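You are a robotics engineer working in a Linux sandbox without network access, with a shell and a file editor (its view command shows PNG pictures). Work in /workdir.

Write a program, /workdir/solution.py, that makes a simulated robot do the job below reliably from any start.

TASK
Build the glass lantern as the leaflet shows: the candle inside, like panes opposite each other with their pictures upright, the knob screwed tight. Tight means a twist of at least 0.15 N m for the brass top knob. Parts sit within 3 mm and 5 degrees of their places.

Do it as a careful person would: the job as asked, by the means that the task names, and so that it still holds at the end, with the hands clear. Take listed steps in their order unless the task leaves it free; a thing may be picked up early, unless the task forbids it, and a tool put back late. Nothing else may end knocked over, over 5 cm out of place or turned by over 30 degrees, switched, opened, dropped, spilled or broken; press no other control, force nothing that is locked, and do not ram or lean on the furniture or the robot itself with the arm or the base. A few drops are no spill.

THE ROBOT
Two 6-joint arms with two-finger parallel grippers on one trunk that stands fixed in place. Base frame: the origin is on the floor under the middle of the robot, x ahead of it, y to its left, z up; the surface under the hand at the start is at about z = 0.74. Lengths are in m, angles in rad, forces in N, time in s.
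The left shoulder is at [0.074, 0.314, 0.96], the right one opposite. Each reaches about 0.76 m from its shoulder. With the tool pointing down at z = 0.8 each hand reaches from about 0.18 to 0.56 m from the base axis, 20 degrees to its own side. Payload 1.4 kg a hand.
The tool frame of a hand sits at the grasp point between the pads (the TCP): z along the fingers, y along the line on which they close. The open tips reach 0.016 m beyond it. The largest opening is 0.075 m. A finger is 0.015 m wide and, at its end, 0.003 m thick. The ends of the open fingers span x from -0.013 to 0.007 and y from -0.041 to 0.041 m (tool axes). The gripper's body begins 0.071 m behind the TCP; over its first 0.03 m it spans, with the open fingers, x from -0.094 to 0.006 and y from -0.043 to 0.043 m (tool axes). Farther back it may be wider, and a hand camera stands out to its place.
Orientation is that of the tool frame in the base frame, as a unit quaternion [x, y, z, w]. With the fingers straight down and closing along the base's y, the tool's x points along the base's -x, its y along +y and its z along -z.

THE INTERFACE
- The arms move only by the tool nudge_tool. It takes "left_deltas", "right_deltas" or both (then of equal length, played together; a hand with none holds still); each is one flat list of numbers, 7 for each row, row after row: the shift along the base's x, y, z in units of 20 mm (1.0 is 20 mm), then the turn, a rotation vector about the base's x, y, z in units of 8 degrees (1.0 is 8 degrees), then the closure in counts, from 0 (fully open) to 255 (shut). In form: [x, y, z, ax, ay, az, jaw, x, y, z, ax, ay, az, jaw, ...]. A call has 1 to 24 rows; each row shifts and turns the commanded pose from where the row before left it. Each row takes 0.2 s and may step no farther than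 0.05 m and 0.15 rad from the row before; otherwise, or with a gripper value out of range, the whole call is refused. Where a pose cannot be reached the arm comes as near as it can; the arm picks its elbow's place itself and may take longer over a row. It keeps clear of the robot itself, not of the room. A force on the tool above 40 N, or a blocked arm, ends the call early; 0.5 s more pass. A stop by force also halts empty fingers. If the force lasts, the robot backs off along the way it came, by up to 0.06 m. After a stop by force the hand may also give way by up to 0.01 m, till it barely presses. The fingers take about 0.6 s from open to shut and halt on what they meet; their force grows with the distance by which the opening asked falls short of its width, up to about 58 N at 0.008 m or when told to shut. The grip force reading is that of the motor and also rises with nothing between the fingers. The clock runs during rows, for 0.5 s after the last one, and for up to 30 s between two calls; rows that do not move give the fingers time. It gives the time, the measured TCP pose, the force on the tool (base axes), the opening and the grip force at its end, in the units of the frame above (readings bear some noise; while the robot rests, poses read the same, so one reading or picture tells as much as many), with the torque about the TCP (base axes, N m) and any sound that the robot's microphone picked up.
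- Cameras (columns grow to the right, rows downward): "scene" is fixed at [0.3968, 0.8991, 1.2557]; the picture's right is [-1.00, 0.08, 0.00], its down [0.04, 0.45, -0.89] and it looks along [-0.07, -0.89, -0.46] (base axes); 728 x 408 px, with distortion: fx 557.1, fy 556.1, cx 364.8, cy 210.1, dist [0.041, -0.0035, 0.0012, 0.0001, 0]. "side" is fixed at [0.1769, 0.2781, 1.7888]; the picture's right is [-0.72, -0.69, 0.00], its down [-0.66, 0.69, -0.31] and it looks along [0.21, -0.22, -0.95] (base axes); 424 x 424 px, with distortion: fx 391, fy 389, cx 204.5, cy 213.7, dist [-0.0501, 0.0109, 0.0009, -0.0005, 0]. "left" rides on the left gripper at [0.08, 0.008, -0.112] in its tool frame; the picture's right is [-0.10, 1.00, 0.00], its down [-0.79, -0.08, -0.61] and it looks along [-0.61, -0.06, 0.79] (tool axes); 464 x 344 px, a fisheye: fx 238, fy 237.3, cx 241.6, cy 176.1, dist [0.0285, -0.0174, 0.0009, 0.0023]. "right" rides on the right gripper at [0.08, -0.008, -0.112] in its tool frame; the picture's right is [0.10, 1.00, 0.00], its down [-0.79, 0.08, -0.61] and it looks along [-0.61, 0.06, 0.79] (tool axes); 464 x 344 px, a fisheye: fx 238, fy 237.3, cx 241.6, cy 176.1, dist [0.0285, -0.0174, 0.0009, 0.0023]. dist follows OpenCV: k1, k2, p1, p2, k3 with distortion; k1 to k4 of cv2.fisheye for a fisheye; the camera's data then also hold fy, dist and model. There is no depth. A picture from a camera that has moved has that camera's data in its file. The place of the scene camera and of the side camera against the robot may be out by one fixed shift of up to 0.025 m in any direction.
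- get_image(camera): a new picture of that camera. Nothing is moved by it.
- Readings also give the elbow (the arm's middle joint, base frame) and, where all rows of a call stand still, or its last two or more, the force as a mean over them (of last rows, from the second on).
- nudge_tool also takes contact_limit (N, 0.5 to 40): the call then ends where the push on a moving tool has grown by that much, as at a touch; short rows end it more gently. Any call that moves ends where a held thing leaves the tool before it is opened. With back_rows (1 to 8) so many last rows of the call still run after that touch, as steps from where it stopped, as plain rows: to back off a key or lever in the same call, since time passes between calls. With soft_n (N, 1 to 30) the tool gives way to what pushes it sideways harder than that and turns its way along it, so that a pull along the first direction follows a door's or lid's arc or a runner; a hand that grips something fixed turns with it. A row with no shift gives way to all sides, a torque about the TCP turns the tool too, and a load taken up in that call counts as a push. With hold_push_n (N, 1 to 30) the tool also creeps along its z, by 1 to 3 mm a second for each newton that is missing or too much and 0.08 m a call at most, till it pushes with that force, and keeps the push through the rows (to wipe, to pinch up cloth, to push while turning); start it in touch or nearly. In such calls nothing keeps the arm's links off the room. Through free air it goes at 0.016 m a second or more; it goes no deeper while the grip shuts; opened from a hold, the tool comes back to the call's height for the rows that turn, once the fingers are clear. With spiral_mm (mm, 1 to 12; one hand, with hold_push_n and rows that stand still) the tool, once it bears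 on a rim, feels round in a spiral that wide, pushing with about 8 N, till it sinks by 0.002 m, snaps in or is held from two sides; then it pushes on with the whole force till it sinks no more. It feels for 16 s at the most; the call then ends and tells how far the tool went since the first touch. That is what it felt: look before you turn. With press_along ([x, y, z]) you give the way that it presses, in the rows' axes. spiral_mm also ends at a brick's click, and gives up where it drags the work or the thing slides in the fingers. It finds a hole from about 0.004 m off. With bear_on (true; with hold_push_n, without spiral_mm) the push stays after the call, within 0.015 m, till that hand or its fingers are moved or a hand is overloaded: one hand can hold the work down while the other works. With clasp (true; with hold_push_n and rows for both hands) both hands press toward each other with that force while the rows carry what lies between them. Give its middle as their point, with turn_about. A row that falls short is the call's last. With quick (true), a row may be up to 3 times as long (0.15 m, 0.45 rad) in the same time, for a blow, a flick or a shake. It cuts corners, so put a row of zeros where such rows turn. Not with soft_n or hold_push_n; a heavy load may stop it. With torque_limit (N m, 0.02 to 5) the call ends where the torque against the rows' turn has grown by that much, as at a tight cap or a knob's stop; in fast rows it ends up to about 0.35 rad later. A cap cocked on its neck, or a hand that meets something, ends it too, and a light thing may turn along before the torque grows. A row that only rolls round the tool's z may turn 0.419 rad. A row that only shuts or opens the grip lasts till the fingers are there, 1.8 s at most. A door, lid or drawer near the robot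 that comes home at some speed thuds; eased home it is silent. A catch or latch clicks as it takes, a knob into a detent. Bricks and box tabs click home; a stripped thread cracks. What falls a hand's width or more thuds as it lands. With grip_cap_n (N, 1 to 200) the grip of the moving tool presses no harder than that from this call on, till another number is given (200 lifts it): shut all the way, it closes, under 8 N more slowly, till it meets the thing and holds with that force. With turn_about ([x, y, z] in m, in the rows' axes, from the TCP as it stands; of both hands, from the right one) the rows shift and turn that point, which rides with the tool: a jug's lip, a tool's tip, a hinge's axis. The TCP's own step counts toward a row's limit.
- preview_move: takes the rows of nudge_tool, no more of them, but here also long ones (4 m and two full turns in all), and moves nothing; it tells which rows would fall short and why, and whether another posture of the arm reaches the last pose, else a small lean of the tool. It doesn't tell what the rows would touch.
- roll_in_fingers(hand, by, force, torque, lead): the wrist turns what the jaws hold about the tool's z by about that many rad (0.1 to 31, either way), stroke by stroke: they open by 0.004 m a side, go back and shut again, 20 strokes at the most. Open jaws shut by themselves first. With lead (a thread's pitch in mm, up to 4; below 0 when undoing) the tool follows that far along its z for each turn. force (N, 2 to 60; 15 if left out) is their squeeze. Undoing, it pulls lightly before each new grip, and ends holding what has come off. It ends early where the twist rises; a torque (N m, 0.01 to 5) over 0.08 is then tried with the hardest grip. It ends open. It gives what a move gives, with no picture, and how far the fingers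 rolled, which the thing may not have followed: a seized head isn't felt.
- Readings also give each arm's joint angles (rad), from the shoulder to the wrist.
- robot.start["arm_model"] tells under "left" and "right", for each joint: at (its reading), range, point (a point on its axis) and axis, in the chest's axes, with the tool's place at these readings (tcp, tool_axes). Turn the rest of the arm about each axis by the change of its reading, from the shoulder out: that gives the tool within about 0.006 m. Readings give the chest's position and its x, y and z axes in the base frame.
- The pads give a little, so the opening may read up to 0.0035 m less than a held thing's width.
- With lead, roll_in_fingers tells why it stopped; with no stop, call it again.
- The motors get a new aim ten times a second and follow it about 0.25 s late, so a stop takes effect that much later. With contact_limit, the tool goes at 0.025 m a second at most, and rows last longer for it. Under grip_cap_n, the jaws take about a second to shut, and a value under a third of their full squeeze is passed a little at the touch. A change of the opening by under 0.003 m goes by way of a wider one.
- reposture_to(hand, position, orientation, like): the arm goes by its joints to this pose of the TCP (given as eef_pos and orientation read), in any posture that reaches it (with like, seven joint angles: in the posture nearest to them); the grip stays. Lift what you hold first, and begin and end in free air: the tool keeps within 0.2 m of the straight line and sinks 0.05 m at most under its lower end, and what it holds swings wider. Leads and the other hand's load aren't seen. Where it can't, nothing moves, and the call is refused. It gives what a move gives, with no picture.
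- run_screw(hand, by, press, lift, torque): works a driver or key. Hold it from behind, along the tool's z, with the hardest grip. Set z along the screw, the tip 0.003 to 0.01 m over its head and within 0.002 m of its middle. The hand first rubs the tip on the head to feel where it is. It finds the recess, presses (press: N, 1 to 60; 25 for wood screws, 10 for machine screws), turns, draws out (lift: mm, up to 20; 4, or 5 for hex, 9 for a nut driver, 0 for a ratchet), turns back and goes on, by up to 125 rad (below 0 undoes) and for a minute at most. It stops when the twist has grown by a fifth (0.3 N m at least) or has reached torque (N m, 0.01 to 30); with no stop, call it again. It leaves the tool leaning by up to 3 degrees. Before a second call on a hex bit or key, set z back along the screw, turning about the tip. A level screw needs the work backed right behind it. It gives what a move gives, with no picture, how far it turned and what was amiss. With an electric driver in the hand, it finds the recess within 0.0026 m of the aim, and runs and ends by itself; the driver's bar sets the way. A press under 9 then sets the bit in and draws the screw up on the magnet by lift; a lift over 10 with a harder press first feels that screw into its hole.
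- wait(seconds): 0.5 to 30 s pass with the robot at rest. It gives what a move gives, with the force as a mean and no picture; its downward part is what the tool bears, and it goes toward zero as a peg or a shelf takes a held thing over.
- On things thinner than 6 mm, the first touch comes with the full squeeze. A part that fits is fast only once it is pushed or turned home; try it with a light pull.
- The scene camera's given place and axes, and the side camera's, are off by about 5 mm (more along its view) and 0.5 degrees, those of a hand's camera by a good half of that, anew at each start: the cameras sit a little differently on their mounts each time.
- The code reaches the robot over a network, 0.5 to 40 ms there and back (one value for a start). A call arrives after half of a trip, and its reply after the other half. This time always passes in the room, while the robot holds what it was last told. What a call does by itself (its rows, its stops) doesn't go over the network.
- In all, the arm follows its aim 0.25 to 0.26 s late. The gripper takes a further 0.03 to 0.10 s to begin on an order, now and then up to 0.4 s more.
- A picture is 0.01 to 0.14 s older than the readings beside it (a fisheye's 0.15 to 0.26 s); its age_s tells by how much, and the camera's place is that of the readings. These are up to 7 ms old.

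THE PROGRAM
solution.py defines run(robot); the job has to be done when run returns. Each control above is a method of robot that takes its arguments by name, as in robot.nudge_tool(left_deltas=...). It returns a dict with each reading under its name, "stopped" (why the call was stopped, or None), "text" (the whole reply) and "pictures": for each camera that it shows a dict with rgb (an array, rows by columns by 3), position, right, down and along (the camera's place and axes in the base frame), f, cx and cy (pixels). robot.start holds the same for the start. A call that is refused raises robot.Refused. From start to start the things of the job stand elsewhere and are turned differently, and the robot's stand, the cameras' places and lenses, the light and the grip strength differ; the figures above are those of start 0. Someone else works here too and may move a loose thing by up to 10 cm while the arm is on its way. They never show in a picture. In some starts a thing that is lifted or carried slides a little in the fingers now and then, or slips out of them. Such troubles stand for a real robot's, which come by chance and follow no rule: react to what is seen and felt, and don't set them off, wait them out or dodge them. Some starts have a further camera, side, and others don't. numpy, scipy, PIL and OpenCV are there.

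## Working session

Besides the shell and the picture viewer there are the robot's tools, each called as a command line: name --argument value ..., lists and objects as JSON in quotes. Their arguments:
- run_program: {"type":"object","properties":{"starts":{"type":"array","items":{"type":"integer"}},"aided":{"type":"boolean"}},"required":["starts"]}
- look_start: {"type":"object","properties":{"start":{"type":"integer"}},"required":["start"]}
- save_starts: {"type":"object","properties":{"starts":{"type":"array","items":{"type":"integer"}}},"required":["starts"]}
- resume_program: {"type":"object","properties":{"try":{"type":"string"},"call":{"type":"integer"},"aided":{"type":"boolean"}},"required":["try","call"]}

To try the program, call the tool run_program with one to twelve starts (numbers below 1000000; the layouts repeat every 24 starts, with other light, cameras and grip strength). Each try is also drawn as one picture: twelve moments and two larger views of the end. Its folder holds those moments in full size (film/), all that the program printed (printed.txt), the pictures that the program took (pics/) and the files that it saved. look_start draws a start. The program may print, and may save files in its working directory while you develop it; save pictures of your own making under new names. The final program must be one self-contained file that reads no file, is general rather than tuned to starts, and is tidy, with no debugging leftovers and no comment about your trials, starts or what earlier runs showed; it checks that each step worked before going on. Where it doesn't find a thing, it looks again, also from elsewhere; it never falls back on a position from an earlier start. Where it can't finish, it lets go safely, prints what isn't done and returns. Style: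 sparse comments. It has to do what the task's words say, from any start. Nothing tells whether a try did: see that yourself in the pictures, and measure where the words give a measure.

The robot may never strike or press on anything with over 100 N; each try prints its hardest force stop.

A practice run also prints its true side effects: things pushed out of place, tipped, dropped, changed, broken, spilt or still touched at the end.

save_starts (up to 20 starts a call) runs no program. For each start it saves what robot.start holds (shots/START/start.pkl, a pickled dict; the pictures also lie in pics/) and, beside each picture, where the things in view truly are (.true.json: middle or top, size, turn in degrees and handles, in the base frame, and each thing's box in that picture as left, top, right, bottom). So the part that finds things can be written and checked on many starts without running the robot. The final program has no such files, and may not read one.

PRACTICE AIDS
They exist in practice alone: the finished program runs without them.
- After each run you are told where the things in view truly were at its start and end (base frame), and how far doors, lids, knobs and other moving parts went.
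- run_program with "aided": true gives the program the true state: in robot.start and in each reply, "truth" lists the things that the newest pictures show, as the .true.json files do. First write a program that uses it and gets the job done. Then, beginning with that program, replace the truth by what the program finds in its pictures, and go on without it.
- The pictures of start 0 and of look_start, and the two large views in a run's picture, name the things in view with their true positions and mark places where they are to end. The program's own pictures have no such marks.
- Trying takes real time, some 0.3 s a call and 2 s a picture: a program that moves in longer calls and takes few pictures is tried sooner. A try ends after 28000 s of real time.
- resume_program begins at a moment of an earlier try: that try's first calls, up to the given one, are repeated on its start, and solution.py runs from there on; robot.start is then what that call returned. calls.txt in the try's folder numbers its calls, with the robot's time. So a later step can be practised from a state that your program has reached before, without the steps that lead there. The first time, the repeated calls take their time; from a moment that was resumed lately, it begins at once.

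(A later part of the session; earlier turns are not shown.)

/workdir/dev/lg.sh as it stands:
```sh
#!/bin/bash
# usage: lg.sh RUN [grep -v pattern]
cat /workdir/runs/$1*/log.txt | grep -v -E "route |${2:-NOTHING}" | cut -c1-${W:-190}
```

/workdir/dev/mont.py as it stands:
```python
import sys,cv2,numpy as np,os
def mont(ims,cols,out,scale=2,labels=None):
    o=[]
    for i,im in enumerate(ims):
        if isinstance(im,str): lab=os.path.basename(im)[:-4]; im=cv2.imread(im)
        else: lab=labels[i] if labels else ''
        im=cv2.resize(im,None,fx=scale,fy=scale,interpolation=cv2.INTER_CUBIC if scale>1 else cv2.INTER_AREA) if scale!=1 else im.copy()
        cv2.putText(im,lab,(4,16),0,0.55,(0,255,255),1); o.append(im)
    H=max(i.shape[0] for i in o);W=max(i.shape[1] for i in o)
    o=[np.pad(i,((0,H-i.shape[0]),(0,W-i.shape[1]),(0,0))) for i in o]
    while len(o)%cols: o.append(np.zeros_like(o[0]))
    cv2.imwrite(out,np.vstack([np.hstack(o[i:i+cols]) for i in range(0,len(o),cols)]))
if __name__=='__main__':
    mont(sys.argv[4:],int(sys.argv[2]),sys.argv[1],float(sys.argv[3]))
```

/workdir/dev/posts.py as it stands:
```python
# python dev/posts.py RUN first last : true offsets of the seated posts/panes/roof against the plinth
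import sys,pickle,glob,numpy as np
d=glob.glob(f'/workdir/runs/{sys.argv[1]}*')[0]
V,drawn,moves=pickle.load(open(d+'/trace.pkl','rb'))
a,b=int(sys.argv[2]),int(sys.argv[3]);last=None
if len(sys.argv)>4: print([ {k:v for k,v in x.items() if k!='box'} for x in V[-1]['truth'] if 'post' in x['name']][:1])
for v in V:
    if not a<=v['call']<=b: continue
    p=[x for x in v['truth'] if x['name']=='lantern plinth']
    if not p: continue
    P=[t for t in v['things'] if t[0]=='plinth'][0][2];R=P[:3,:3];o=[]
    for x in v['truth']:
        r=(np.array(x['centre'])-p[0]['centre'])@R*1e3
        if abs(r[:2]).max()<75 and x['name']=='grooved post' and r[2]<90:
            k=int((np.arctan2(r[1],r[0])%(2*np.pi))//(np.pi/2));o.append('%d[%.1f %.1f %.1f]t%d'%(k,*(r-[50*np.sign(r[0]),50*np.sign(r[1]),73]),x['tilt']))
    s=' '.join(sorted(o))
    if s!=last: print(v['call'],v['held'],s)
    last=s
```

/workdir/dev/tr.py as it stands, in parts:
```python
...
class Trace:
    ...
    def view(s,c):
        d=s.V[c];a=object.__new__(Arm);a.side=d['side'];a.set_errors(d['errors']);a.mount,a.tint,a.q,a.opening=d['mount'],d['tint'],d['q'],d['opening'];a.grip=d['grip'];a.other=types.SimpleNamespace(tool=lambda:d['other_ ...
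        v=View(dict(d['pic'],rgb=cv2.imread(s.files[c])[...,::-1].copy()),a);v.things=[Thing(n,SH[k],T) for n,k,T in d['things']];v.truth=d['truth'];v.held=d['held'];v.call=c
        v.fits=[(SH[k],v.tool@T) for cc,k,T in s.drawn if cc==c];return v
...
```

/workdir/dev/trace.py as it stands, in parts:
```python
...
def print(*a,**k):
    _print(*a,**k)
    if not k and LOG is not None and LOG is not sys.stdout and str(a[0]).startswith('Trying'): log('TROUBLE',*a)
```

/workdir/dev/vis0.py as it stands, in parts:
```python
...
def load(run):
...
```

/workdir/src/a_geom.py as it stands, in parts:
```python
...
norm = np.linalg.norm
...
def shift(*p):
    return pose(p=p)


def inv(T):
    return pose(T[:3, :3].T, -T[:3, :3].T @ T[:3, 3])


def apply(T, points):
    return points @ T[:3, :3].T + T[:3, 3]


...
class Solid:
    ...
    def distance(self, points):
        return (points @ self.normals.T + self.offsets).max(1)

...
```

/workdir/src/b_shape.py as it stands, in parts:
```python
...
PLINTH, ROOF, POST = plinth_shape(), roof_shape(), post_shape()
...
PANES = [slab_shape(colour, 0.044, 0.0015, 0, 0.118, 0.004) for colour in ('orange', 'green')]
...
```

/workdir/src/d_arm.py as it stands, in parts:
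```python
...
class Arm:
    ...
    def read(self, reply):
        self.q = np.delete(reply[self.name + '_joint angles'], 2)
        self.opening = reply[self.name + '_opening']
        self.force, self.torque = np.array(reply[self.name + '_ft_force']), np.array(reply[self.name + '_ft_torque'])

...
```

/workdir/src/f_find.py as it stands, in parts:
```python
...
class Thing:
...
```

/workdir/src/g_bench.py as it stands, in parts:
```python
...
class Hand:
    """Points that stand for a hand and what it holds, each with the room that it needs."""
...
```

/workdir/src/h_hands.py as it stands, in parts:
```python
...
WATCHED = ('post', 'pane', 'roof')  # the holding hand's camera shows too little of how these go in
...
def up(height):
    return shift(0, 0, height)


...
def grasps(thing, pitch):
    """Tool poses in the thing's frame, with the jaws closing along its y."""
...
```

```bash
cd /workdir; export OMP_NUM_THREADS=1; W=175 dev/lg.sh 031_start52 | awk '$1>=353 && $1<=463' | cut -c1-165; python dev/posts.py 031_start52 405 430; python dev/tr.py 031_start52 a 4 1 0 415r 416r 418r 419r 422r 423r 426r 427r 2>&1 | tail -1
```

```text
355   work 82 91 78 63 85 | 82 - 82 87 69 err[1.0 0.4 -0.5] t0/0
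355   misfit pane m0.89 n25 [-0.0 0.3 0.0][-1.1 -0.7 0.2] true [-0.9 0.2 -0.1] t0
355 STEP 8 done; resume at call 353 clock 517 cpu 4
355  pick pane left cost 0.90 pitch -10 lean 0
360   resight pane True m0.89 f0.58 n117 err[0.8 1.6 -1.5] t4/4 0.1s
369  insert pane
374   work 82 69 81 82 76 | 75 58 75 72 54 off[0.0 -0.8 143.6][0.5 0.4 -0.3] rel[-0.6 0.1 0.6] t1 m81 n89 g[-17.1 1.0 99.3][-0.2 -10.0 0.0]
378   work 82 73 90 84 75 | 80 56 77 71 53 off[-0.4 -0.1 135.8][-0.1 0.0 0.1] rel[-0.7 1.2 1.7] t0 m90 n89 g[-16.8 0.1 98.9][-0.0 -10.1 -0.0]
379     slide [0.0 -1.5 125.3][0.1 0.3 0.1] aim z 124.0 F [-0.9  0.2 -0.5]
381   work 82 71 84 77 76 | 79 57 78 67 54 off[0.3 -0.6 125.2][-0.1 0.1 0.2] rel[-1.8 2.0 1.3] t0 m92 n87 g[-16.2 -0.8 98.9][0.2 -10.0 -0.1]
382     slide [-1.0 -0.2 114.0][0.1 0.3 0.1] aim z 113.0 F [-0.4  0.2 -1. ]
384   work 81 55 91 80 77 | 79 30 78 67 57 off[0.1 0.1 113.9][-0.0 0.2 0.1] rel[-1.5 2.4 0.9] t1 m91 n81 g[-16.7 -1.3 99.0][0.3 -10.0 -0.1]
386     slide [-0.8 -0.9 1.5][0.1 0.3 -0.0] aim z -5.0 F [-0.7 -0.7  2.7]
388   work 84 84 92 - 78 | 96 82 78 72 47 off[0.3 0.4 1.3][0.2 0.3 -0.6] rel[0.1 1.8 1.4] t1 m87 n32 g[-16.7 -1.3 99.0][0.3 -10.0 -0.1]
388  inserted [-0.3 -0.2 1.3][0.2 0.3 0.1] F [-0.7 -0.7  2.7]
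392   work 85 80 90 56 76 | 91 78 67 64 56 err[0.5 0.3 -0.1] t0/0
392   misfit pane m0.92 n40 [0.0 0.1 0.9][-0.7 -0.1 0.0] true [0.3 -1.1 -0.0] t0
392 STEP 9 done; resume at call 390 clock 578 cpu 3
392  pick pane left cost 0.91 pitch -10 lean 0
395   resight pane True m0.90 f0.70 n118 err[1.0 1.1 -1.4] t4/4 0.1s
402  insert pane
408   work 76 46 78 49 62 | 86 72 80 68 62 off[0.7 -0.7 147.5][-0.4 -0.4 0.3] rel[-1.9 -0.7 1.5] t1 m94 n107 g[-17.3 -0.5 99.2][0.2 -10.0 -0.2]
413   work 79 46 87 42 62 | 88 72 80 68 58 off[0.7 -0.6 136.4][-0.0 -0.1 -0.2] rel[-1.6 -0.1 1.3] t0 m94 n113 g[-17.4 -0.3 99.2][0.2 -10.1 -0.4]
414     slide [-2.0 -2.3 121.7][-0.5 0.3 0.6] aim z 124.0 F [-0.2  0.1 -0.8]
416   work 78 52 73 48 65 | 86 70 79 67 60 off[-0.7 -1.7 121.9][-0.5 0.3 0.1] rel[-1.2 -0.5 0.8] t1 m92 n106 g[-17.4 -0.3 99.2][0.2 -10.1 -0.4]
417     slide [-1.7 -1.8 113.1][-0.2 0.1 0.6] aim z 113.0 F [ 1.  -1.1 -0.2]
419   work 82 70 80 48 66 | 86 69 83 68 64 off[-0.7 -0.6 113.0][-0.2 -0.1 0.0] rel[-1.3 0.5 0.9] t0 m89 n94 g[-17.4 -0.3 99.2][0.2 -10.1 -0.4]
421     slide [-0.6 0.0 0.8][0.5 -0.4 0.7] aim z -5.0 F [ 0.4 -0.5  6.5]
423   work 83 89 - 29 88 | 74 59 81 40 66 off[-0.9 -0.7 0.2][0.7 -0.6 -2.0] rel[-0.3 -0.4 0.3] t1 m0 n0 g[-17.4 -0.3 99.2][0.2 -10.1 -0.4]
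423  inserted [-1.3 -0.8 0.2][0.7 -0.6 0.6] F [ 0.4 -0.5  6.5]
427   work 86 89 86 31 84 | 76 60 80 38 64 err[1.3 0.3 0.0] t1/0
427   misfit pane m0.87 n38 [-0.0 0.0 -1.0][-1.0 -0.4 0.1] true [-0.8 0.8 0.1] t0
427 STEP 10 done; resume at call 425 clock 638 cpu 4
427  pick pane left cost 0.91 pitch -10 lean 0
432   resight pane True m0.89 f0.74 n113 err[1.1 1.8 -1.3] t5/5 0.1s
441  insert pane
446   work 77 81 64 42 83 | 63 67 68 82 87 off[1.0 -0.1 150.2][-0.5 0.7 0.2] rel[-1.7 3.1 -0.2] t1 m60 n89 g[-14.7 -2.5 101.5][0.3 -9.9 0.1]
449   work 84 86 66 35 81 | 73 68 68 78 84 off[0.2 -0.8 135.5][-0.3 -0.1 -0.4] rel[-1.2 3.3 0.0] t1 m79 n101 g[-15.6 -3.1 101.9][0.6 -9.9 0.2]
450     slide [-0.6 2.9 122.8][-0.1 -0.1 -0.5] aim z 124.0 F [ 1.3  1.  -1. ]
452   work 82 83 66 43 48 | 88 72 68 58 85 off[0.2 -0.8 122.9][0.4 -0.2 -0.3] rel[-0.7 1.9 0.2] t1 m83 n100 g[-17.2 -1.3 102.6][0.4 -10.1 0.2]
453     slide [-0.6 1.7 111.9][0.0 -0.2 -0.4] aim z 113.0 F [ 0.9  0.  -0.2]
455   work 85 80 66 42 75 | 89 75 67 58 82 off[-0.1 0.3 112.3][0.1 -0.4 -0.2] rel[0.2 1.6 0.5] t1 m87 n96 g[-17.2 -1.3 102.6][0.4 -10.1 0.2]
457     slide [-0.1 1.6 0.2][-0.2 -0.4 -0.3] aim z -5.0 F [ 1.  -0.5  5.4]
459   work 93 88 75 35 - | 90 27 70 62 82 off[0.9 0.7 -1.6][-0.3 -0.4 0.8] rel[0.8 1.3 -1.2] t0 m0 n0 g[-17.2 -1.3 102.6][0.4 -10.1 0.2]
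459  inserted [-0.6 1.5 -1.6][-0.3 -0.4 -0.2] F [ 1.  -0.5  5.4]
463   work 93 87 74 35 74 | 90 55 72 71 83 err[0.5 0.4 -0.5] t0/0
463   misfit pane m0.58 n26 [-0.0 -0.1 -0.6][-0.6 -0.1 0.1] true [-1.9 0.3 -0.2] t0
463 STEP 11 done; resume at call 461 clock 698 cpu 5
463  pick roof right cost 1.05 pitch -20 lean 0
407 pane 0[-0.2 0.9 0.2]t0 1[-1.2 -0.3 0.1]t0 2[-1.0 -0.3 -0.2]t0 3[0.0 0.9 -0.1]t0
412 pane 0[-0.0 1.0 0.0]t0 1[-1.0 -0.1 0.0]t0 2[-0.9 -0.1 -0.0]t0 3[0.1 1.0 -0.0]t0
415 pane 0[0.2 0.8 0.0]t0 1[-0.8 -0.0 0.1]t0 2[-1.0 -0.0 -0.0]t0 3[0.0 0.8 -0.1]t0
418 pane 0[0.1 0.9 -0.0]t1 1[-0.9 0.0 0.1]t0 2[-1.0 0.0 0.0]t0 3[0.0 0.9 -0.1]t0
422 pane 0[0.3 1.8 -0.1]t1 1[-6.7 -0.0 1.3]t6 2[-5.8 -0.0 1.1]t5 3[0.2 0.8 -0.2]t0
426 None 0[0.7 0.9 -0.4]t0 1[-6.3 0.3 1.3]t6 2[-5.7 0.3 1.4]t6 3[0.3 0.9 -0.3]t0
```

View /workdir/v/a.png

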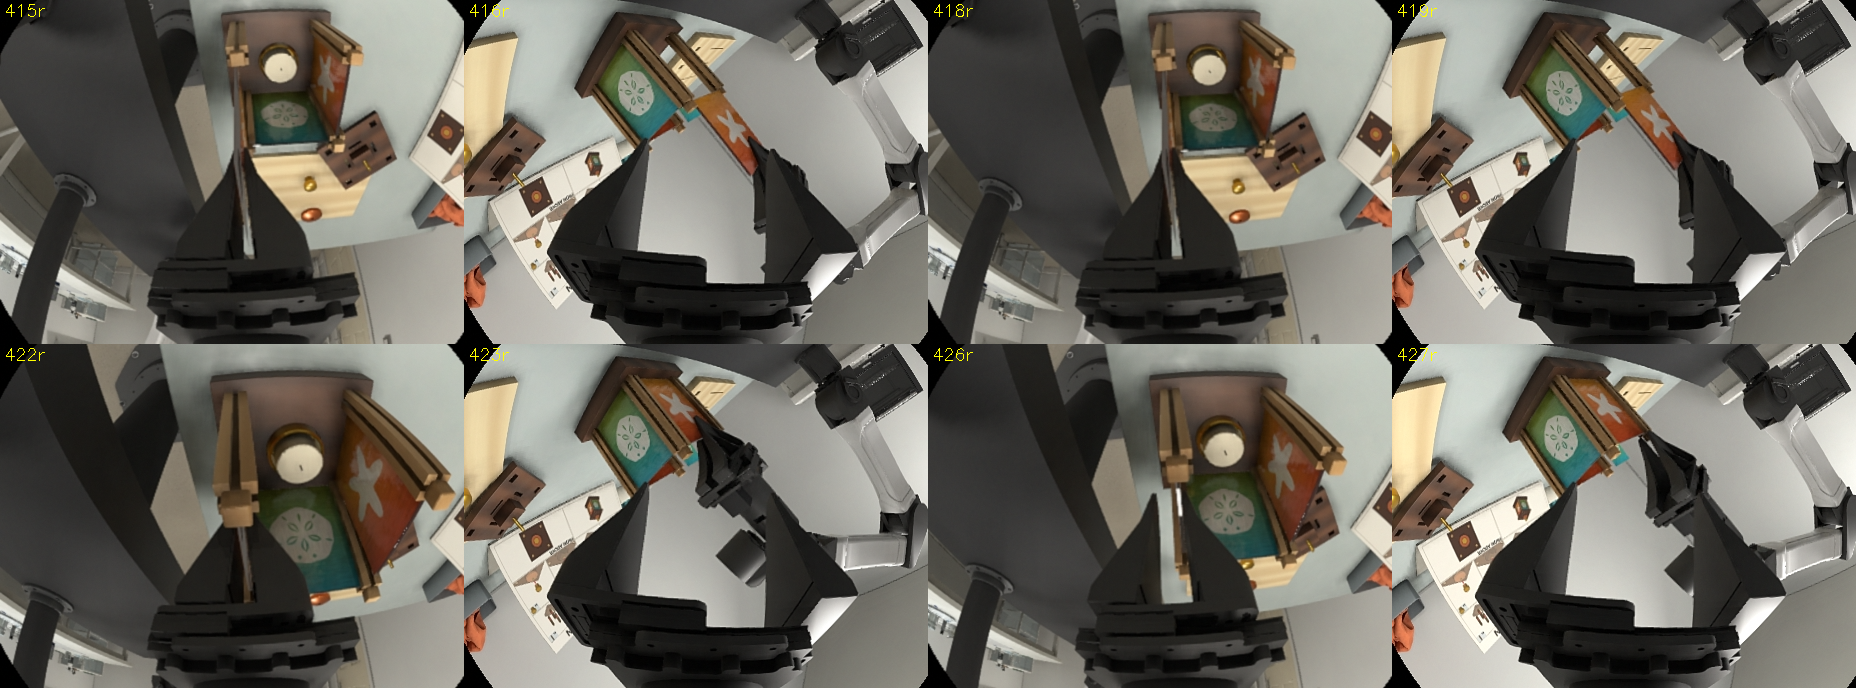

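```bash
cd /workdir; export OMP_NUM_THREADS=1; cat dev/lib.py | head -40; cat > /tmp/c1.py <<'EOF'
import sys;sys.argv=['x']
exec(open('/workdir/dev/tr.py').read())
pane=Thing('pane',PANES[0],np.eye(4))
posts=[Thing('post',POST,shift(x,0,0)) for x in(-.05,.05)]
h=Hand(0.003);h2=Hand(0.015)
for pitch in (0,-10,-20,-30,-40):
    g=grasps(pane,pitch)[0]
    print(pitch,(g[:3,3]*1e3).round(1),[[round(p.distance(apply(up(dz)@g,H.points)).min()*1e3,1) for p in posts] for H in(h,h2) for dz in(0,-.003)])
im=[]
for run,c,box in(('031_start52',423,(170,40,330,160)),('031_start52',388,(120,40,360,220)),('031_start55',442,(150,20,310,140))):
    v=Trace(run).view(c);x0,y0,x1,y1=box
    im.append(cv2.resize(((v.rgb[y0:y1,x0:x1]/255.)**.6*255).astype(np.uint8),(640,480),interpolation=cv2.INTER_CUBIC))
cv2.imwrite('/workdir/v/a.png',np.hstack(im)[::-1,::-1,::-1])
EOF
python /tmp/c1.py
```

```text
import sys,glob,pickle,time
sys.path.insert(0,'/workdir/dev')
from mont import mont
for f in sorted(glob.glob('/workdir/src/*.py')): exec(compile(open(f).read(),f,'exec'))
np.set_printoptions(precision=2,suppress=True,linewidth=200)
def draw(v,items,z=2,box=None):
    im=cv2.resize(v.rgb[...,::-1],None,fx=z,fy=z,interpolation=cv2.INTER_CUBIC);allp=[np.zeros((0,2))]
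    for it in items:
        sh,T=it[:2];col=it[2] if len(it)>2 else (0,255,0)
        P=apply(T,sh.contour(apply(inv(T),v.eye))[0]);uv=v.project(P[v.sees(P,it[3] if len(it)>3 else ())]);allp.append(uv)
        for p in (uv+0.5)*z-0.5: cv2.circle(im,(int(p[0]*16),int(p[1]*16)),10,col,-1,cv2.LINE_AA,4)
    if box:
        allp=np.vstack(allp);c=(allp.mean(0)*z).astype(int) if len(allp) else np.array([box,box]);x=np.clip(c[0]-box//2,0,im.shape[1]-box);y=np.clip(c[1]-box//2,0,im.shape[0]-box);im=im[y:y+box,x:x+box]
    return im
def pics(run):
    """(hand, picture, opening, truth, tag) of a run, old or new log format"""
    L=pickle.load(open(f'/workdir/runs/{run}/log.pkl','rb'));out=[]
    if len(L[0])==2:
        last=L[0][1]
        for e in L:
            if e[0]=='move': last=e[1]
            if e[0]=='pic' and e[2] in('left','right'): out.append((e[2],e[1]['pictures'][e[2]],last[e[2]+'_opening'],e[1].get('truth'),e[3]))
        return out,L[0][1]
    last=L[0][2]
    for n,k,r in L:
        if 'left_opening' in r: last=r
        if n=='get_image' and k['camera'] in('left','right'): h=k['camera'];out.append((h,r['pictures'][h],last[h+'_opening'],r.get('truth'),''))
    return out,L[0][2]
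def pfit(vs,Ts,make,p,sched=(3,2,2,1.5,1,1,1),prior=0.003,spread=(.01,)*3+(.1,)*3,T0=None):
    """shape parameters, with one pose for each group of views"""
    p=np.array(p,float);p0=p.copy();n=len(p);T0=T0 or list(Ts);L=np.diag(1/np.array(spread)**2)
    for sg in sched:
        sh=make(*p);sh2=[make(*(p+2e-6*e)) for e in np.eye(n)]
        A=np.eye(n)/np.array(prior)**2;B=-A@(p-p0);keep=[];rms=[]
        for g,T,S in zip(vs,Ts,T0):
            H=np.zeros((n+6,n+6));b=np.zeros(n+6);H[n:,n:]=L;b[n:]=-L@untwist(inv(S)@T)
            for v in g:
                eye=apply(inv(T),v.eye);P=sh.contour(eye)[0];P2=[s.contour(eye)[0] for s in sh2]
                if any(len(x)!=len(P) for x in P2): continue
                ok=v.sees(apply(T,P));r,w,J=v.edge_terms(sh,T,sg)
0 [-24.   0. 101.] [[np.float64(10.1), np.float64(2.6)], [np.float64(10.1), np.float64(2.6)], [np.float64(10.1), np.float64(3.8)], [np.float64(10.1), np.float64(3.8)]]
-10 [-16.9   0.  100.5] [[np.float64(11.9), np.float64(10.2)], [np.float64(11.2), np.float64(7.2)], [np.float64(11.9), np.float64(11.5)], [np.float64(11.2), np.float64(9.6)]]
-20 [-9.6  0.  99.8] [[np.float64(12.1), np.float64(12.9)], [np.float64(11.0), np.float64(11.2)], [np.float64(12.1), np.float64(12.9)], [np.float64(11.0), np.float64(11.2)]]
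-30 [-2.2  0.  98.9] [[np.float64(11.0), np.float64(15.7)], [np.float64(10.9), np.float64(15.1)], [np.float64(11.0), np.float64(15.7)], [np.float64(10.9), np.float64(15.1)]]
-40 [ 5.3  0.  97.8] [[np.float64(7.4), np.float64(15.3)], [np.float64(6.2), np.float64(14.9)], [np.float64(7.4), np.float64(15.3)], [np.float64(6.2), np.float64(14.9)]]
```

View /workdir/v/a.png

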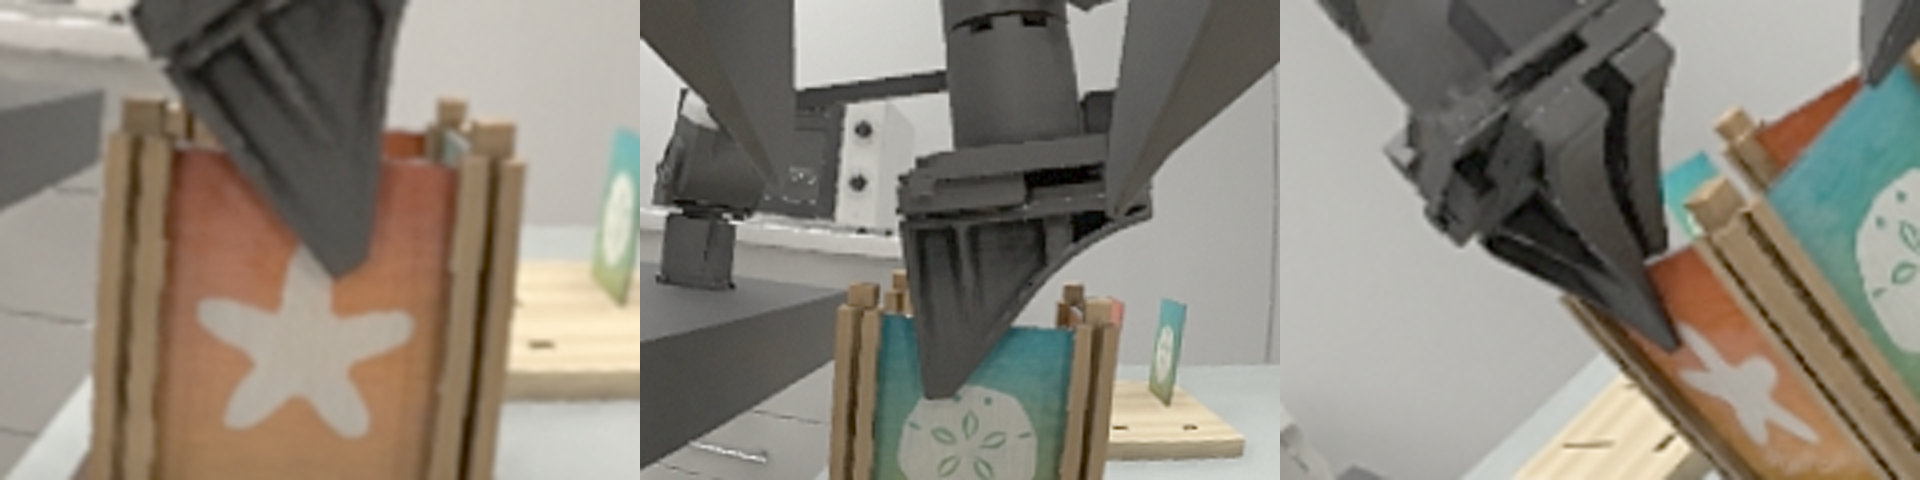

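```bash
cd /workdir; export OMP_NUM_THREADS=1; cat > /tmp/c2.py <<'EOF'
import sys,pickle,glob,numpy as np
V,drawn,moves=pickle.load(open('/workdir/runs/031_start55/trace.pkl','rb'))
for v in V:
    if v['call'] in(394,415,438,442,446,451,453,455):
        print(v['call'],[(x['name'][:9],x['centre'],x['yaw'],x['tilt']) for x in v['truth'] if any(k in x['name'] for k in('post','plinth','star'))])
for m in moves:
    if 438<m[0]<450: print(m[0],m[1],{k:v for k,v in m[2].items() if 'deltas' not in k},[ (k,len(v)//7) for k,v in m[2].items() if 'deltas' in k],m[3]['left_eef_pos'],m[3]['left_ft_force'],m[3]['left_opening'])
EOF
python /tmp/c2.py; grep -h -i -E "click|heard" runs/*/log.txt | sed 's/.*heard/heard/' | sort | uniq -c | sort -rn | head
```

```text
394 [('lantern p', [0.353, -0.029, 0.753], -90.0, 0), ('grooved p', [0.403, 0.021, 0.826], -91.0, 0), ('grooved p', [0.303, 0.02, 0.826], -90.0, 0), ('grooved p', [0.304, -0.079, 0.826], -179.0, 0), ('grooved p', [0.403, -0.079, 0.826], -179.0, 0), ('starfish ', [0.352, 0.021, 0.825], 1.0, 0), ('starfish ', [0.483, 0.259, 0.805], -92.0, 4)]
415 [('lantern p', [0.353, -0.029, 0.753], -90.0, 0), ('grooved p', [0.403, 0.021, 0.826], -91.0, 0), ('grooved p', [0.303, 0.02, 0.826], -90.0, 0), ('grooved p', [0.304, -0.079, 0.826], -179.0, 0), ('grooved p', [0.403, -0.079, 0.826], -179.0, 0), ('starfish ', [0.352, 0.021, 0.825], 1.0, 0), ('starfish ', [0.357, -0.076, 0.969], 0.0, 0)]
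438 [('lantern p', [0.353, -0.029, 0.753], -90.0, 0), ('grooved p', [0.403, 0.021, 0.826], -91.0, 0), ('grooved p', [0.303, 0.02, 0.826], -90.0, 0), ('grooved p', [0.304, -0.08, 0.826], -179.0, 1), ('grooved p', [0.404, -0.079, 0.826], -180.0, 1), ('starfish ', [0.352, 0.021, 0.825], 1.0, 0), ('starfish ', [0.355, -0.08, 0.938], 1.0, 0)]
442 [('lantern p', [0.353, -0.029, 0.753], -90.0, 0), ('grooved p', [0.403, 0.021, 0.826], -91.0, 0), ('grooved p', [0.303, 0.02, 0.826], -90.0, 0), ('grooved p', [0.304, -0.079, 0.826], -180.0, 0), ('grooved p', [0.404, -0.079, 0.826], -180.0, 0), ('starfish ', [0.352, 0.021, 0.825], 1.0, 0), ('starfish ', [0.354, -0.079, 0.825], 0.0, 0)]
446 [('lantern p', [0.353, -0.029, 0.753], -90.0, 0), ('grooved p', [0.403, 0.021, 0.826], -91.0, 0), ('grooved p', [0.303, 0.02, 0.826], -90.0, 0), ('grooved p', [0.304, -0.079, 0.826], -180.0, 0), ('grooved p', [0.402, -0.079, 0.952], 179.0, 0), ('starfish ', [0.352, 0.021, 0.825], 1.0, 0), ('starfish ', [0.353, -0.078, 0.954], -1.0, 0)]
451 [('lantern p', [0.353, -0.029, 0.753], -90.0, 0), ('grooved p', [0.403, 0.021, 0.826], -91.0, 0), ('grooved p', [0.303, 0.02, 0.826], -90.0, 0), ('grooved p', [0.304, -0.079, 0.826], -180.0, 0), ('grooved p', [0.459, 0.414, 0.749], -60.0, 90), ('starfish ', [0.352, 0.021, 0.825], 1.0, 0), ('starfish ', [0.186, 0.427, 0.956], 46.0, 38)]
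453 [('lantern p', [0.353, -0.029, 0.753], -90.0, 0), ('grooved p', [0.403, 0.021, 0.826], -91.0, 0), ('grooved p', [0.303, 0.02, 0.826], -90.0, 0), ('grooved p', [0.304, -0.079, 0.826], -180.0, 0), ('grooved p', [0.459, 0.414, 0.749], -60.0, 90), ('starfish ', [0.352, 0.021, 0.825], 1.0, 0), ('starfish ', [0.186, 0.427, 0.956], 46.0, 38)]
455 [('lantern p', [0.353, -0.029, 0.753], -90.0, 0), ('grooved p', [0.403, 0.021, 0.826], -91.0, 0), ('grooved p', [0.303, 0.02, 0.826], -90.0, 0), ('grooved p', [0.304, -0.079, 0.826], -180.0, 0), ('grooved p', [0.459, 0.414, 0.749], -60.0, 90), ('starfish ', [0.352, 0.021, 0.825], 1.0, 0), ('starfish ', [0.186, 0.427, 0.956], 46.0, 38)]
439 nudge_tool {'contact_limit': 16} [('left_deltas', 24)] [0.3696, -0.065, 0.8784] [0.8, 0.8, 0.0] 0.0025
440 nudge_tool {'contact_limit': 16} [('left_deltas', 7)] [0.3689, -0.0649, 0.8595] [-0.6, -1.3, 3.7] 0.0025
443 nudge_tool {} [('left_deltas', 24)] [0.3678, -0.0638, 0.9483] [-1.6, 3.6, -2.6] 0.0025
444 nudge_tool {} [('left_deltas', 11)] [0.3688, -0.0627, 0.9881] [-0.5, 2.2, -2.2] 0.0025
447 nudge_tool {} [('left_deltas', 24)] [0.3928, 0.3163, 1.0091] [1.8, -0.7, 0.0] 0.0025
448 nudge_tool {} [('left_deltas', 19)] [0.209, 0.4314, 0.9854] [0.5, -0.6, -1.1] 0.0025
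449 nudge_tool {} [('right_deltas', 24)] [0.209, 0.4315, 0.9854] [-0.6, -1.0, -0.5] 0.0025
      2 heard: thud
      1 heard: thud, thud, thud stopped in row 8 (right hand): the held thing left the tool; the commanded pose is now the measured one
```

```bash
cd /workdir; W=165 dev/lg.sh 031_start54 | awk '($1>=175 && $1<=345)' | cut -c1-165 | head -90
```

```text
176   resight post True m0.88 f0.79 n116 err[2.0 0.5 -2.3] t0/0 0.1s
178   resight post True m0.79 f0.74 n116 err[2.5 0.9 -2.3] t0/0 0.1s
185  insert post
190   work 92 | 95 off[1.4 1.9 32.2][-0.1 -0.4 0.2] rel[1.3 0.8 0.4] t1 m70 n120 g[-1.4 -0.0 102.8][-0.0 0.3 -0.0]
196   work 88 | 92 off[-1.9 -0.6 16.0][0.1 -0.0 0.1] rel[0.1 0.3 1.1] t0 m64 n118 g[-0.9 0.1 102.8][-0.1 0.4 -0.0]
200   work 88 | 91 off[-0.5 -0.6 16.0][0.1 -0.1 0.1] rel[0.6 0.4 1.0] t0 m65 n118 g[-1.0 0.4 102.9][-0.1 0.5 -0.0]
201     slide [0.3 0.7 4.9][0.0 0.0 0.3] aim z 4.0 F [-0.1 -0.8 -0.4]
203   work 92 | 90 off[0.3 0.2 5.1][0.0 -0.0 0.2] rel[0.3 0.2 1.1] t0 m63 n107 g[-1.0 0.4 102.9][-0.1 0.5 -0.0]
204     slide [0.9 -0.4 0.7][-0.1 -0.1 0.2] aim z -5.0 F [ 0.6 -0.2  4.2]
206   work 92 | 94 off[0.3 0.2 0.9][-0.0 -0.1 0.2] rel[0.3 0.3 0.9] t0 m58 n105 g[-1.0 0.4 102.9][-0.1 0.5 -0.0]
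206  inserted [0.3 0.2 0.9][-0.0 -0.1 0.2] F [ 0.6 -0.2  4.2]
210   work 90 | 94 err[0.7 1.0 0.4] t0/0
210   misfit post m0.71 n276 [-0.4 0.4 -0.1][0.1 -0.0 -0.3] true [-0.2 -0.4 0.1] t0
210 STEP 4 done; resume at call 208 clock 344 cpu 2
210  pick post left cost 0.62 pitch -0 lean 0
214   resight post True m0.84 f0.77 n116 err[1.1 0.7 -2.0] t0/0 0.1s
216   resight post True m0.70 f0.75 n116 err[-1.2 1.5 -2.0] t0/0 0.1s
222  insert post
227   work 85 56 | 90 66 off[-1.2 -0.1 25.8][-0.5 0.1 0.4] rel[-1.5 0.4 -1.1] t1 m74 n123 g[-1.9 -1.3 106.8][0.4 0.2 -0.0]
233   work 85 68 | 89 67 off[-1.5 0.4 16.0][-0.0 0.2 0.1] rel[-2.6 1.3 -0.8] t1 m80 n123 g[-1.0 -1.9 106.7][0.5 0.1 -0.1]
240   work 84 55 | 88 67 off[0.1 -0.7 16.2][-0.2 0.0 0.2] rel[-3.3 1.2 -0.7] t1 m83 n123 g[-0.8 -2.1 106.7][0.6 0.1 -0.1]
241     slide [1.7 0.1 9.2][0.1 -0.1 -0.1] aim z 4.0 F [ 0.8 -0.8  3.9]
243   work 85 - | 87 70 off[1.7 0.7 9.9][0.2 -0.1 -0.1] rel[-2.8 1.3 -0.9] t1 m77 n113 g[-0.8 -2.1 106.7][0.6 0.1 -0.1]
244     slide [1.3 0.5 10.0][0.4 -0.1 -0.0] aim z -5.0 F [ 1.4 -2.3  8.3]
246   work 85 - | 88 67 off[1.1 0.5 10.1][0.3 -0.1 -0.2] rel[-3.3 1.1 -0.7] t1 m83 n113 g[-0.4 -2.0 106.8][0.7 0.1 -0.2]
247     slide [0.1 0.5 19.0][0.1 0.4 -0.1] aim z 19.0 F [ 0.2 -0.2 -1.3]
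249   work 84 50 | 89 66 off[1.4 0.3 18.6][0.2 0.3 -0.1] rel[-2.5 1.2 -0.3] t1 m84 n123 g[-0.7 -1.7 106.8][0.6 0.1 -0.2]
257   work 84 70 | 89 64 off[-1.1 -0.4 15.2][-0.0 0.0 0.1] rel[-2.4 1.4 -0.8] t1 m81 n123 g[-1.2 -1.7 106.8][0.6 0.1 -0.3]
260   work 84 63 | 89 64 off[-0.8 -0.2 15.4][0.0 -0.0 0.1] rel[-3.1 0.4 -0.6] t1 m82 n123 g[-1.2 -1.7 106.8][0.6 0.1 -0.3]
261     slide [-0.5 -0.2 8.4][0.0 0.3 -0.2] aim z 4.0 F [0.  0.2 1.9]
263   work 83 65 | 88 68 off[-0.3 0.0 8.7][0.1 0.3 -0.3] rel[-2.2 0.9 -1.2] t1 m77 n113 g[-1.2 -1.7 106.8][0.6 0.1 -0.3]
264     slide [-1.0 0.3 -0.6][0.1 0.5 -0.3] aim z -5.0 F [0.8 0.  3.7]
266   work 85 65 | 90 71 off[-1.0 0.6 -0.5][0.1 0.6 -0.3] rel[-2.7 1.3 -0.4] t1 m79 n101 g[-1.2 -1.7 106.8][0.6 0.1 -0.3]
266  inserted [-1.0 0.6 -0.5][0.1 0.6 -0.3] F [0.8 0.  3.7]
270   work 82 57 | 91 67 err[-0.4 -0.3 -0.5] t0/0
270   misfit post m0.84 n279 [0.0 -0.4 1.3][-0.1 -0.0 -0.3] true [0.0 -0.3 -0.2] t0
270 STEP 5 done; resume at call 268 clock 410 cpu 4
270  pick post left cost 0.73 pitch -10 lean 0
273   resight post True m0.86 f0.77 n116 err[2.0 -0.2 -1.6] t0/0 0.1s
275   resight post True m0.84 f0.78 n116 err[2.0 0.7 -1.5] t0/0 0.1s
281  insert post
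286   work 90 - - | 74 79 84 off[-1.3 -1.1 27.5][-0.2 -0.3 -0.5] rel[0.6 0.5 -0.4] t1 m62 n122 g[-1.8 -0.5 105.6][0.0 -10.1 -0.1]
293   work 91 - - | 73 78 86 off[0.8 1.2 15.3][-0.2 -0.1 0.2] rel[0.5 0.4 -0.6] t0 m66 n120 g[-1.4 -0.9 105.4][0.0 -10.0 -0.1]
296   work 91 - - | 73 80 86 off[0.2 0.5 16.8][0.2 -0.2 0.2] rel[-0.1 1.2 -0.1] t1 m71 n120 g[-1.2 -1.3 105.2][0.0 -9.9 -0.1]
297     slide [0.1 1.0 4.9][0.2 0.1 -0.1] aim z 4.0 F [ 0.1  0.9 -0.2]
299   work 91 - - | 71 79 87 off[-0.5 0.7 5.1][0.2 0.1 -0.2] rel[-0.5 1.5 -0.8] t1 m62 n110 g[-1.2 -1.3 105.2][0.0 -9.9 -0.1]
300     slide [0.1 0.4 0.0][0.0 -0.2 -0.2] aim z -5.0 F [0.9 0.3 2.2]
302   work 91 - - | 76 78 85 off[-0.3 0.7 -0.3][0.0 -0.1 -0.3] rel[-0.5 1.8 -0.1] t1 m64 n98 g[-1.2 -1.3 105.2][0.0 -9.9 -0.1]
302  inserted [-0.3 0.7 -0.3][0.0 -0.1 -0.3] F [0.9 0.3 2.2]
306   work 89 - - | 75 80 85 err[-0.4 -0.9 0.4] t0/0
306   misfit post m0.70 n276 [-0.3 -0.1 0.7][-0.3 0.0 0.0] true [0.3 0.1 -0.1] t0
306 STEP 6 done; resume at call 304 clock 456 cpu 2
306  pick post left cost 0.93 pitch -20 lean 0
309   resight post True m0.83 f0.86 n116 err[2.0 1.7 -1.2] t0/0 0.1s
311   resight post True m0.82 f0.84 n116 err[1.7 1.9 -1.0] t0/0 0.1s
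317  insert post
323   work 89 - 83 80 | 84 84 85 92 off[0.1 -4.0 29.2][-0.3 -0.2 0.1] rel[-0.3 0.4 0.3] t1 m78 n120 g[-3.3 -0.1 103.1][-0.0 -19.6 -0.0]
329   work 90 - 87 82 | 78 87 89 91 off[-0.2 0.3 16.3][0.2 -0.2 0.1] rel[0.5 1.1 0.3] t0 m77 n120 g[-3.4 -0.1 103.1][-0.0 -19.5 -0.0]
330     slide [1.6 0.1 9.8][0.1 -0.3 -0.3] aim z 4.0 F [0.4 0.4 4.5]
332   work 88 76 91 85 | 76 85 89 90 off[0.7 -0.3 9.9][0.3 -0.3 -0.5] rel[0.3 0.9 0.8] t0 m76 n110 g[-3.4 -0.1 103.1][-0.0 -19.5 -0.0]
333     slide [1.4 -0.6 8.7][0.2 -0.4 -0.5] aim z -5.0 F [-1.5  0.4  7.3]
335   work 90 74 91 86 | 75 86 89 91 off[1.0 -0.6 9.6][-0.0 -0.4 -0.5] rel[-0.4 0.7 0.4] t0 m75 n110 g[-2.6 -0.5 103.1][0.1 -19.7 -0.1]
336     slide [0.9 -1.4 19.0][-0.3 -0.3 -0.4] aim z 19.0 F [ 1.5 -0.3 -0.5]
338   work 90 - 86 83 | 79 86 90 92 off[0.5 -1.4 18.2][-0.4 -0.0 -0.3] rel[-0.7 1.2 0.1] t1 m80 n120 g[-2.7 -0.9 103.0][0.2 -19.7 -0.1]
343   work 89 - 88 83 | 79 86 90 91 off[-0.9 0.1 15.7][-0.3 0.2 0.2] rel[-1.0 1.7 0.7] t1 m77 n120 g[-2.6 -1.2 102.9][0.2 -19.8 -0.1]
344     slide [-0.3 -0.3 9.1][-0.0 -0.1 -0.3] aim z 4.0 F [-0.3  0.4  2.7]
```

```bash
cd /workdir; W=165 dev/lg.sh 031_start53 | awk '($1>=20 && $1<=175)' | grep -v -E "work|slide" | cut -c1-165 | head -60
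```

```text
34   locate cup True 16 err[-3.0 -1.1 -0.0] t0/0 0.3s
34   locate candle True 16 err[0.4 -2.0 -1.4] t91/90 0.8s
34   locate cowl True 16 err[-1.4 -1.3 0.5] t1/0 0.3s
34   locate knob True 16 err[-1.4 -1.7 0.1] t0/0 0.8s
39   resight knob True m0.57 f0.89 n82 err[2.9 -2.7 -0.4] t0/0 0.3s
43   resight cowl True m0.79 f0.95 n166 err[1.0 -0.5 -0.6] t1/0 0.1s
47   resight candle True m0.81 f0.92 n158 err[0.4 0.3 -2.1] t90/90 0.3s
55   resight cup True m0.49 f0.91 n276 err[0.6 -1.4 0.4] t1/0 0.1s
55 STEP 0 done; resume at call 54 clock 112 cpu 10
55 plinth err[-0.6 -2.1 -0.1] t0/0; roof err[-1.5 -0.9 0.6] t0/0; cup err[0.6 -1.4 0.4] t1/0; candle err[0.4 0.3 -2.1] t90/90; cowl err[1.0 -0.5 -0.6] t1/0; knob err
55  sites 305 [('0.39 0.34 0.028', [], '[370.0 75.0 740.0][0.0 0.0 0.0]')] 2.5s
55  pick plinth left cost 0.49 pitch -0 lean 0
57   resight plinth True m0.85 f0.90 n329 err[-1.7 -0.7 0.2] t1/0 0.1s
59   resight plinth True m0.84 f0.90 n299 err[0.5 0.5 -0.0] t0/0 0.1s
67   held plinth m84 n262 g[-1.6 48.2 30.4][-0.0 0.1 -0.1] op43.4 err[-0.4 0.8 0.8] t1/1
69   held plinth m81 n262 g[-1.6 48.2 30.4][-0.0 0.1 -0.1] op43.4 err[0.5 -0.4 0.7] t1/1
78   resight plinth True m0.89 f0.90 n319 err[-0.2 -0.4 0.3] t0/0 0.1s
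78   set down at [370.0 75.0 740.0]
90 STEP 1 done; resume at call 89 clock 168 cpu 4
90  pick cup left cost 1.21 pitch -40 lean 0
94   resight cup True m0.75 f0.89 n123 err[-2.1 0.8 0.1] t0/0 0.0s
96   resight cup True m0.75 f0.90 n115 err[-1.9 -1.0 -0.2] t0/0 0.1s
103   held cup m65 n97 g[-8.7 -0.2 31.3][0.1 -40.1 -0.0] op50.9 err[0.3 -1.4 1.1] t1/1
103  insert cup
118  inserted [0.4 0.0 0.6][-0.1 -0.2 0.2] F [-3.8  2.8  7.3]
121   misfit cup m0.70 n105 [-0.4 0.2 1.0][-0.0 -0.3 -0.0] true [-0.0 -0.0 0.0] t0
121 STEP 2 done; resume at call 120 clock 215 cpu 2
121  pick candle left cost 1.45 pitch 50 lean 0
123   resight candle True m0.79 f0.86 n89 err[1.1 -6.4 -3.0] t91/90 0.0s
125   resight candle False m0.70 f0.00 n86 err[1.1 -6.4 -3.0] t91/90 0.0s
125 TROUBLE Trying again: the candle is not where it was.
136   resight candle True m0.57 f0.95 n260 err[-0.1 -2.9 0.8] t87/90 0.4s
141   resight candle True m0.57 f0.83 n159 err[-2.2 -0.1 0.6] t94/90 0.3s
141  pick candle left cost 1.54 pitch 50 lean 0
146   resight candle False m0.44 f0.11 n90 err[-2.2 -0.1 0.6] t94/90 0.0s
146 TROUBLE Trying again: the candle is not where it was.
157   resight candle True m0.58 f0.88 n254 err[-0.1 -2.3 -2.5] t86/90 0.4s
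161   resight candle True m0.59 f0.88 n159 err[-0.7 -1.1 1.2] t89/90 0.3s
161  pick candle left cost 1.34 pitch 40 lean 0
166   resight candle False m0.56 f0.00 n80 err[-0.7 -1.1 1.2] t89/90 0.0s
166 TROUBLE Trying again: the candle is not where it was.
```

```bash
cd /workdir; export OMP_NUM_THREADS=1; python dev/tr.py 031_start53 a 3 1.3 0 47 123 125 141 146 166 2>&1 | tail -1
```

```text
(no output)
```

View /workdir/v/a.png

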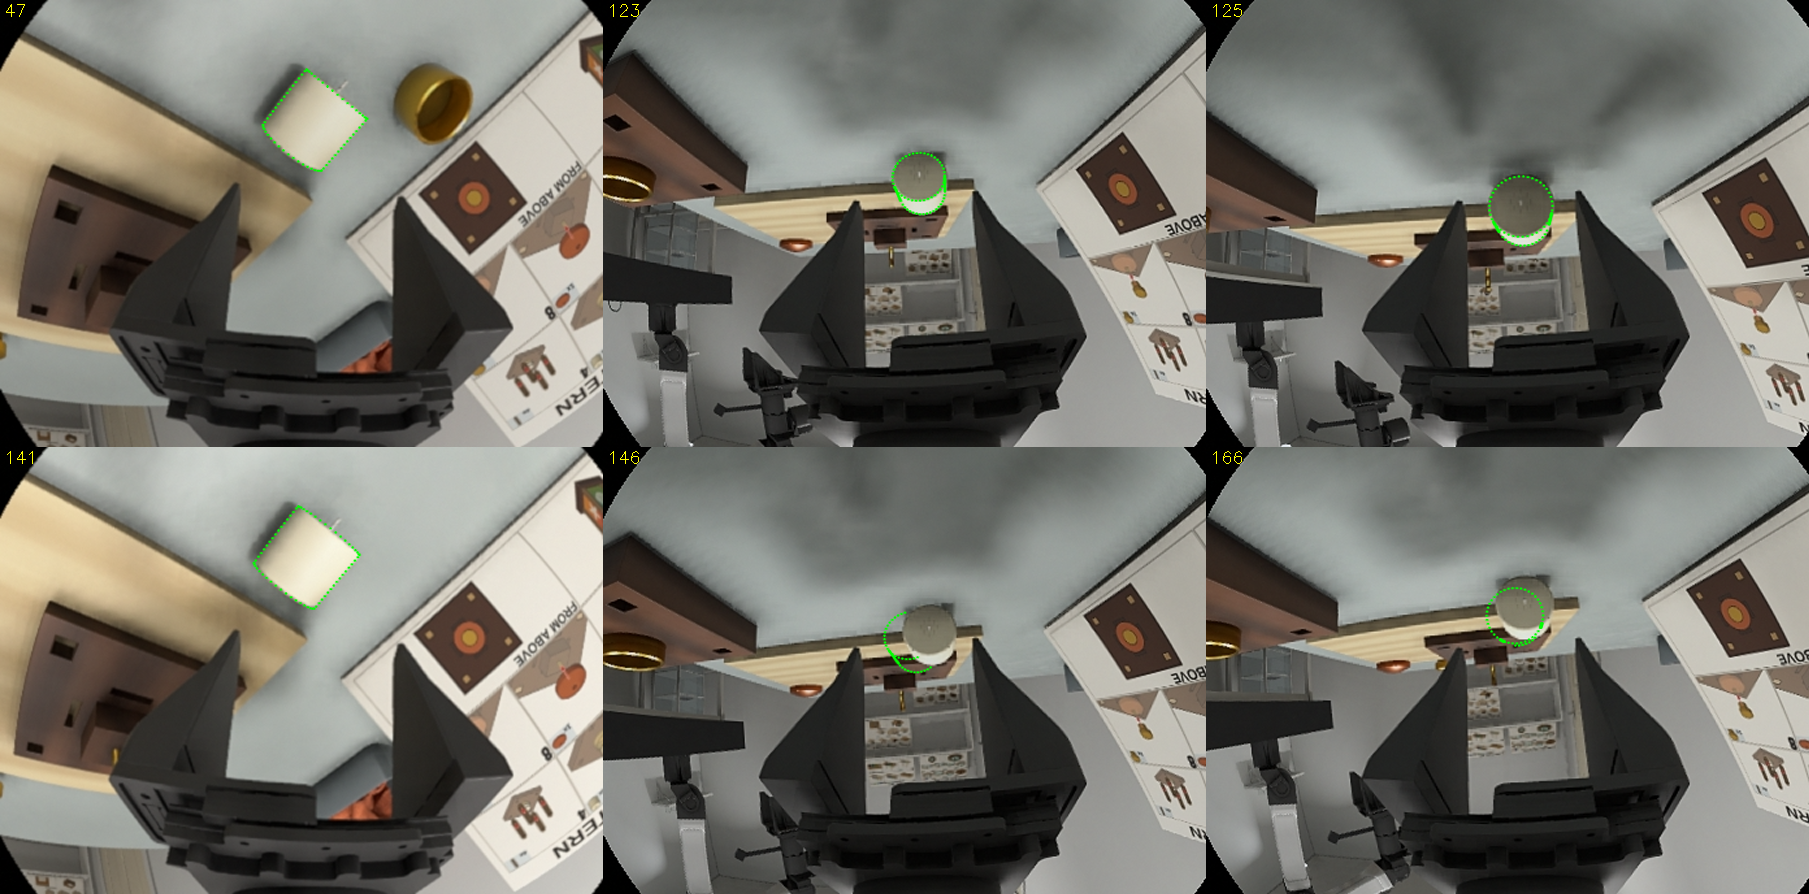

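```bash
cd /workdir; export OMP_NUM_THREADS=1; cat > /tmp/c3.py <<'EOF'
import sys;sys.argv=['x']
exec(open('/workdir/dev/tr.py').read())
for run in sorted(glob.glob('/workdir/runs/03[01]_*')):
    t=Trace(run.split('/')[-1]);o=[];last=-99
    for c,d in sorted(t.V.items()):
        w=t.V.get(c+1)
        if d['held'] in WATCHED and w and w['side']!=d['side']:
            if c-last>22:
                T=d['tool']@d['grip'];eye=(w['tool']@w['mount'])[:3,3];s=apply(inv(T),eye)
                o.append('%d %s:%.0f/%.0f'%(c,d['held'],np.degrees(np.arctan2(abs(s[0]),abs(s[1]))),np.degrees(np.arctan2(s[2],norm(s[:2])))))
            last=c
    print(run[-2:],*o)
EOF
python /tmp/c3.py; python dev/tr.py 031_start54 a 3 1.3 0 226 227 239 240 265 266
```

```text
48
49
50 278 pane:30/2 387 pane:16/28
51 272 pane:31/13 309 pane:5/3 379 pane:15/28
52 180 post:14/24 261 post:52/30 299 post:21/22 332 pane:55/1 373 pane:3/3 445 pane:9/26 641 roof:70/-2
53
54 189 post:7/24 444 pane:59/-1 485 pane:15/26
55 175 post:8/23 244 post:48/33 286 post:33/33 414 pane:1/2
```

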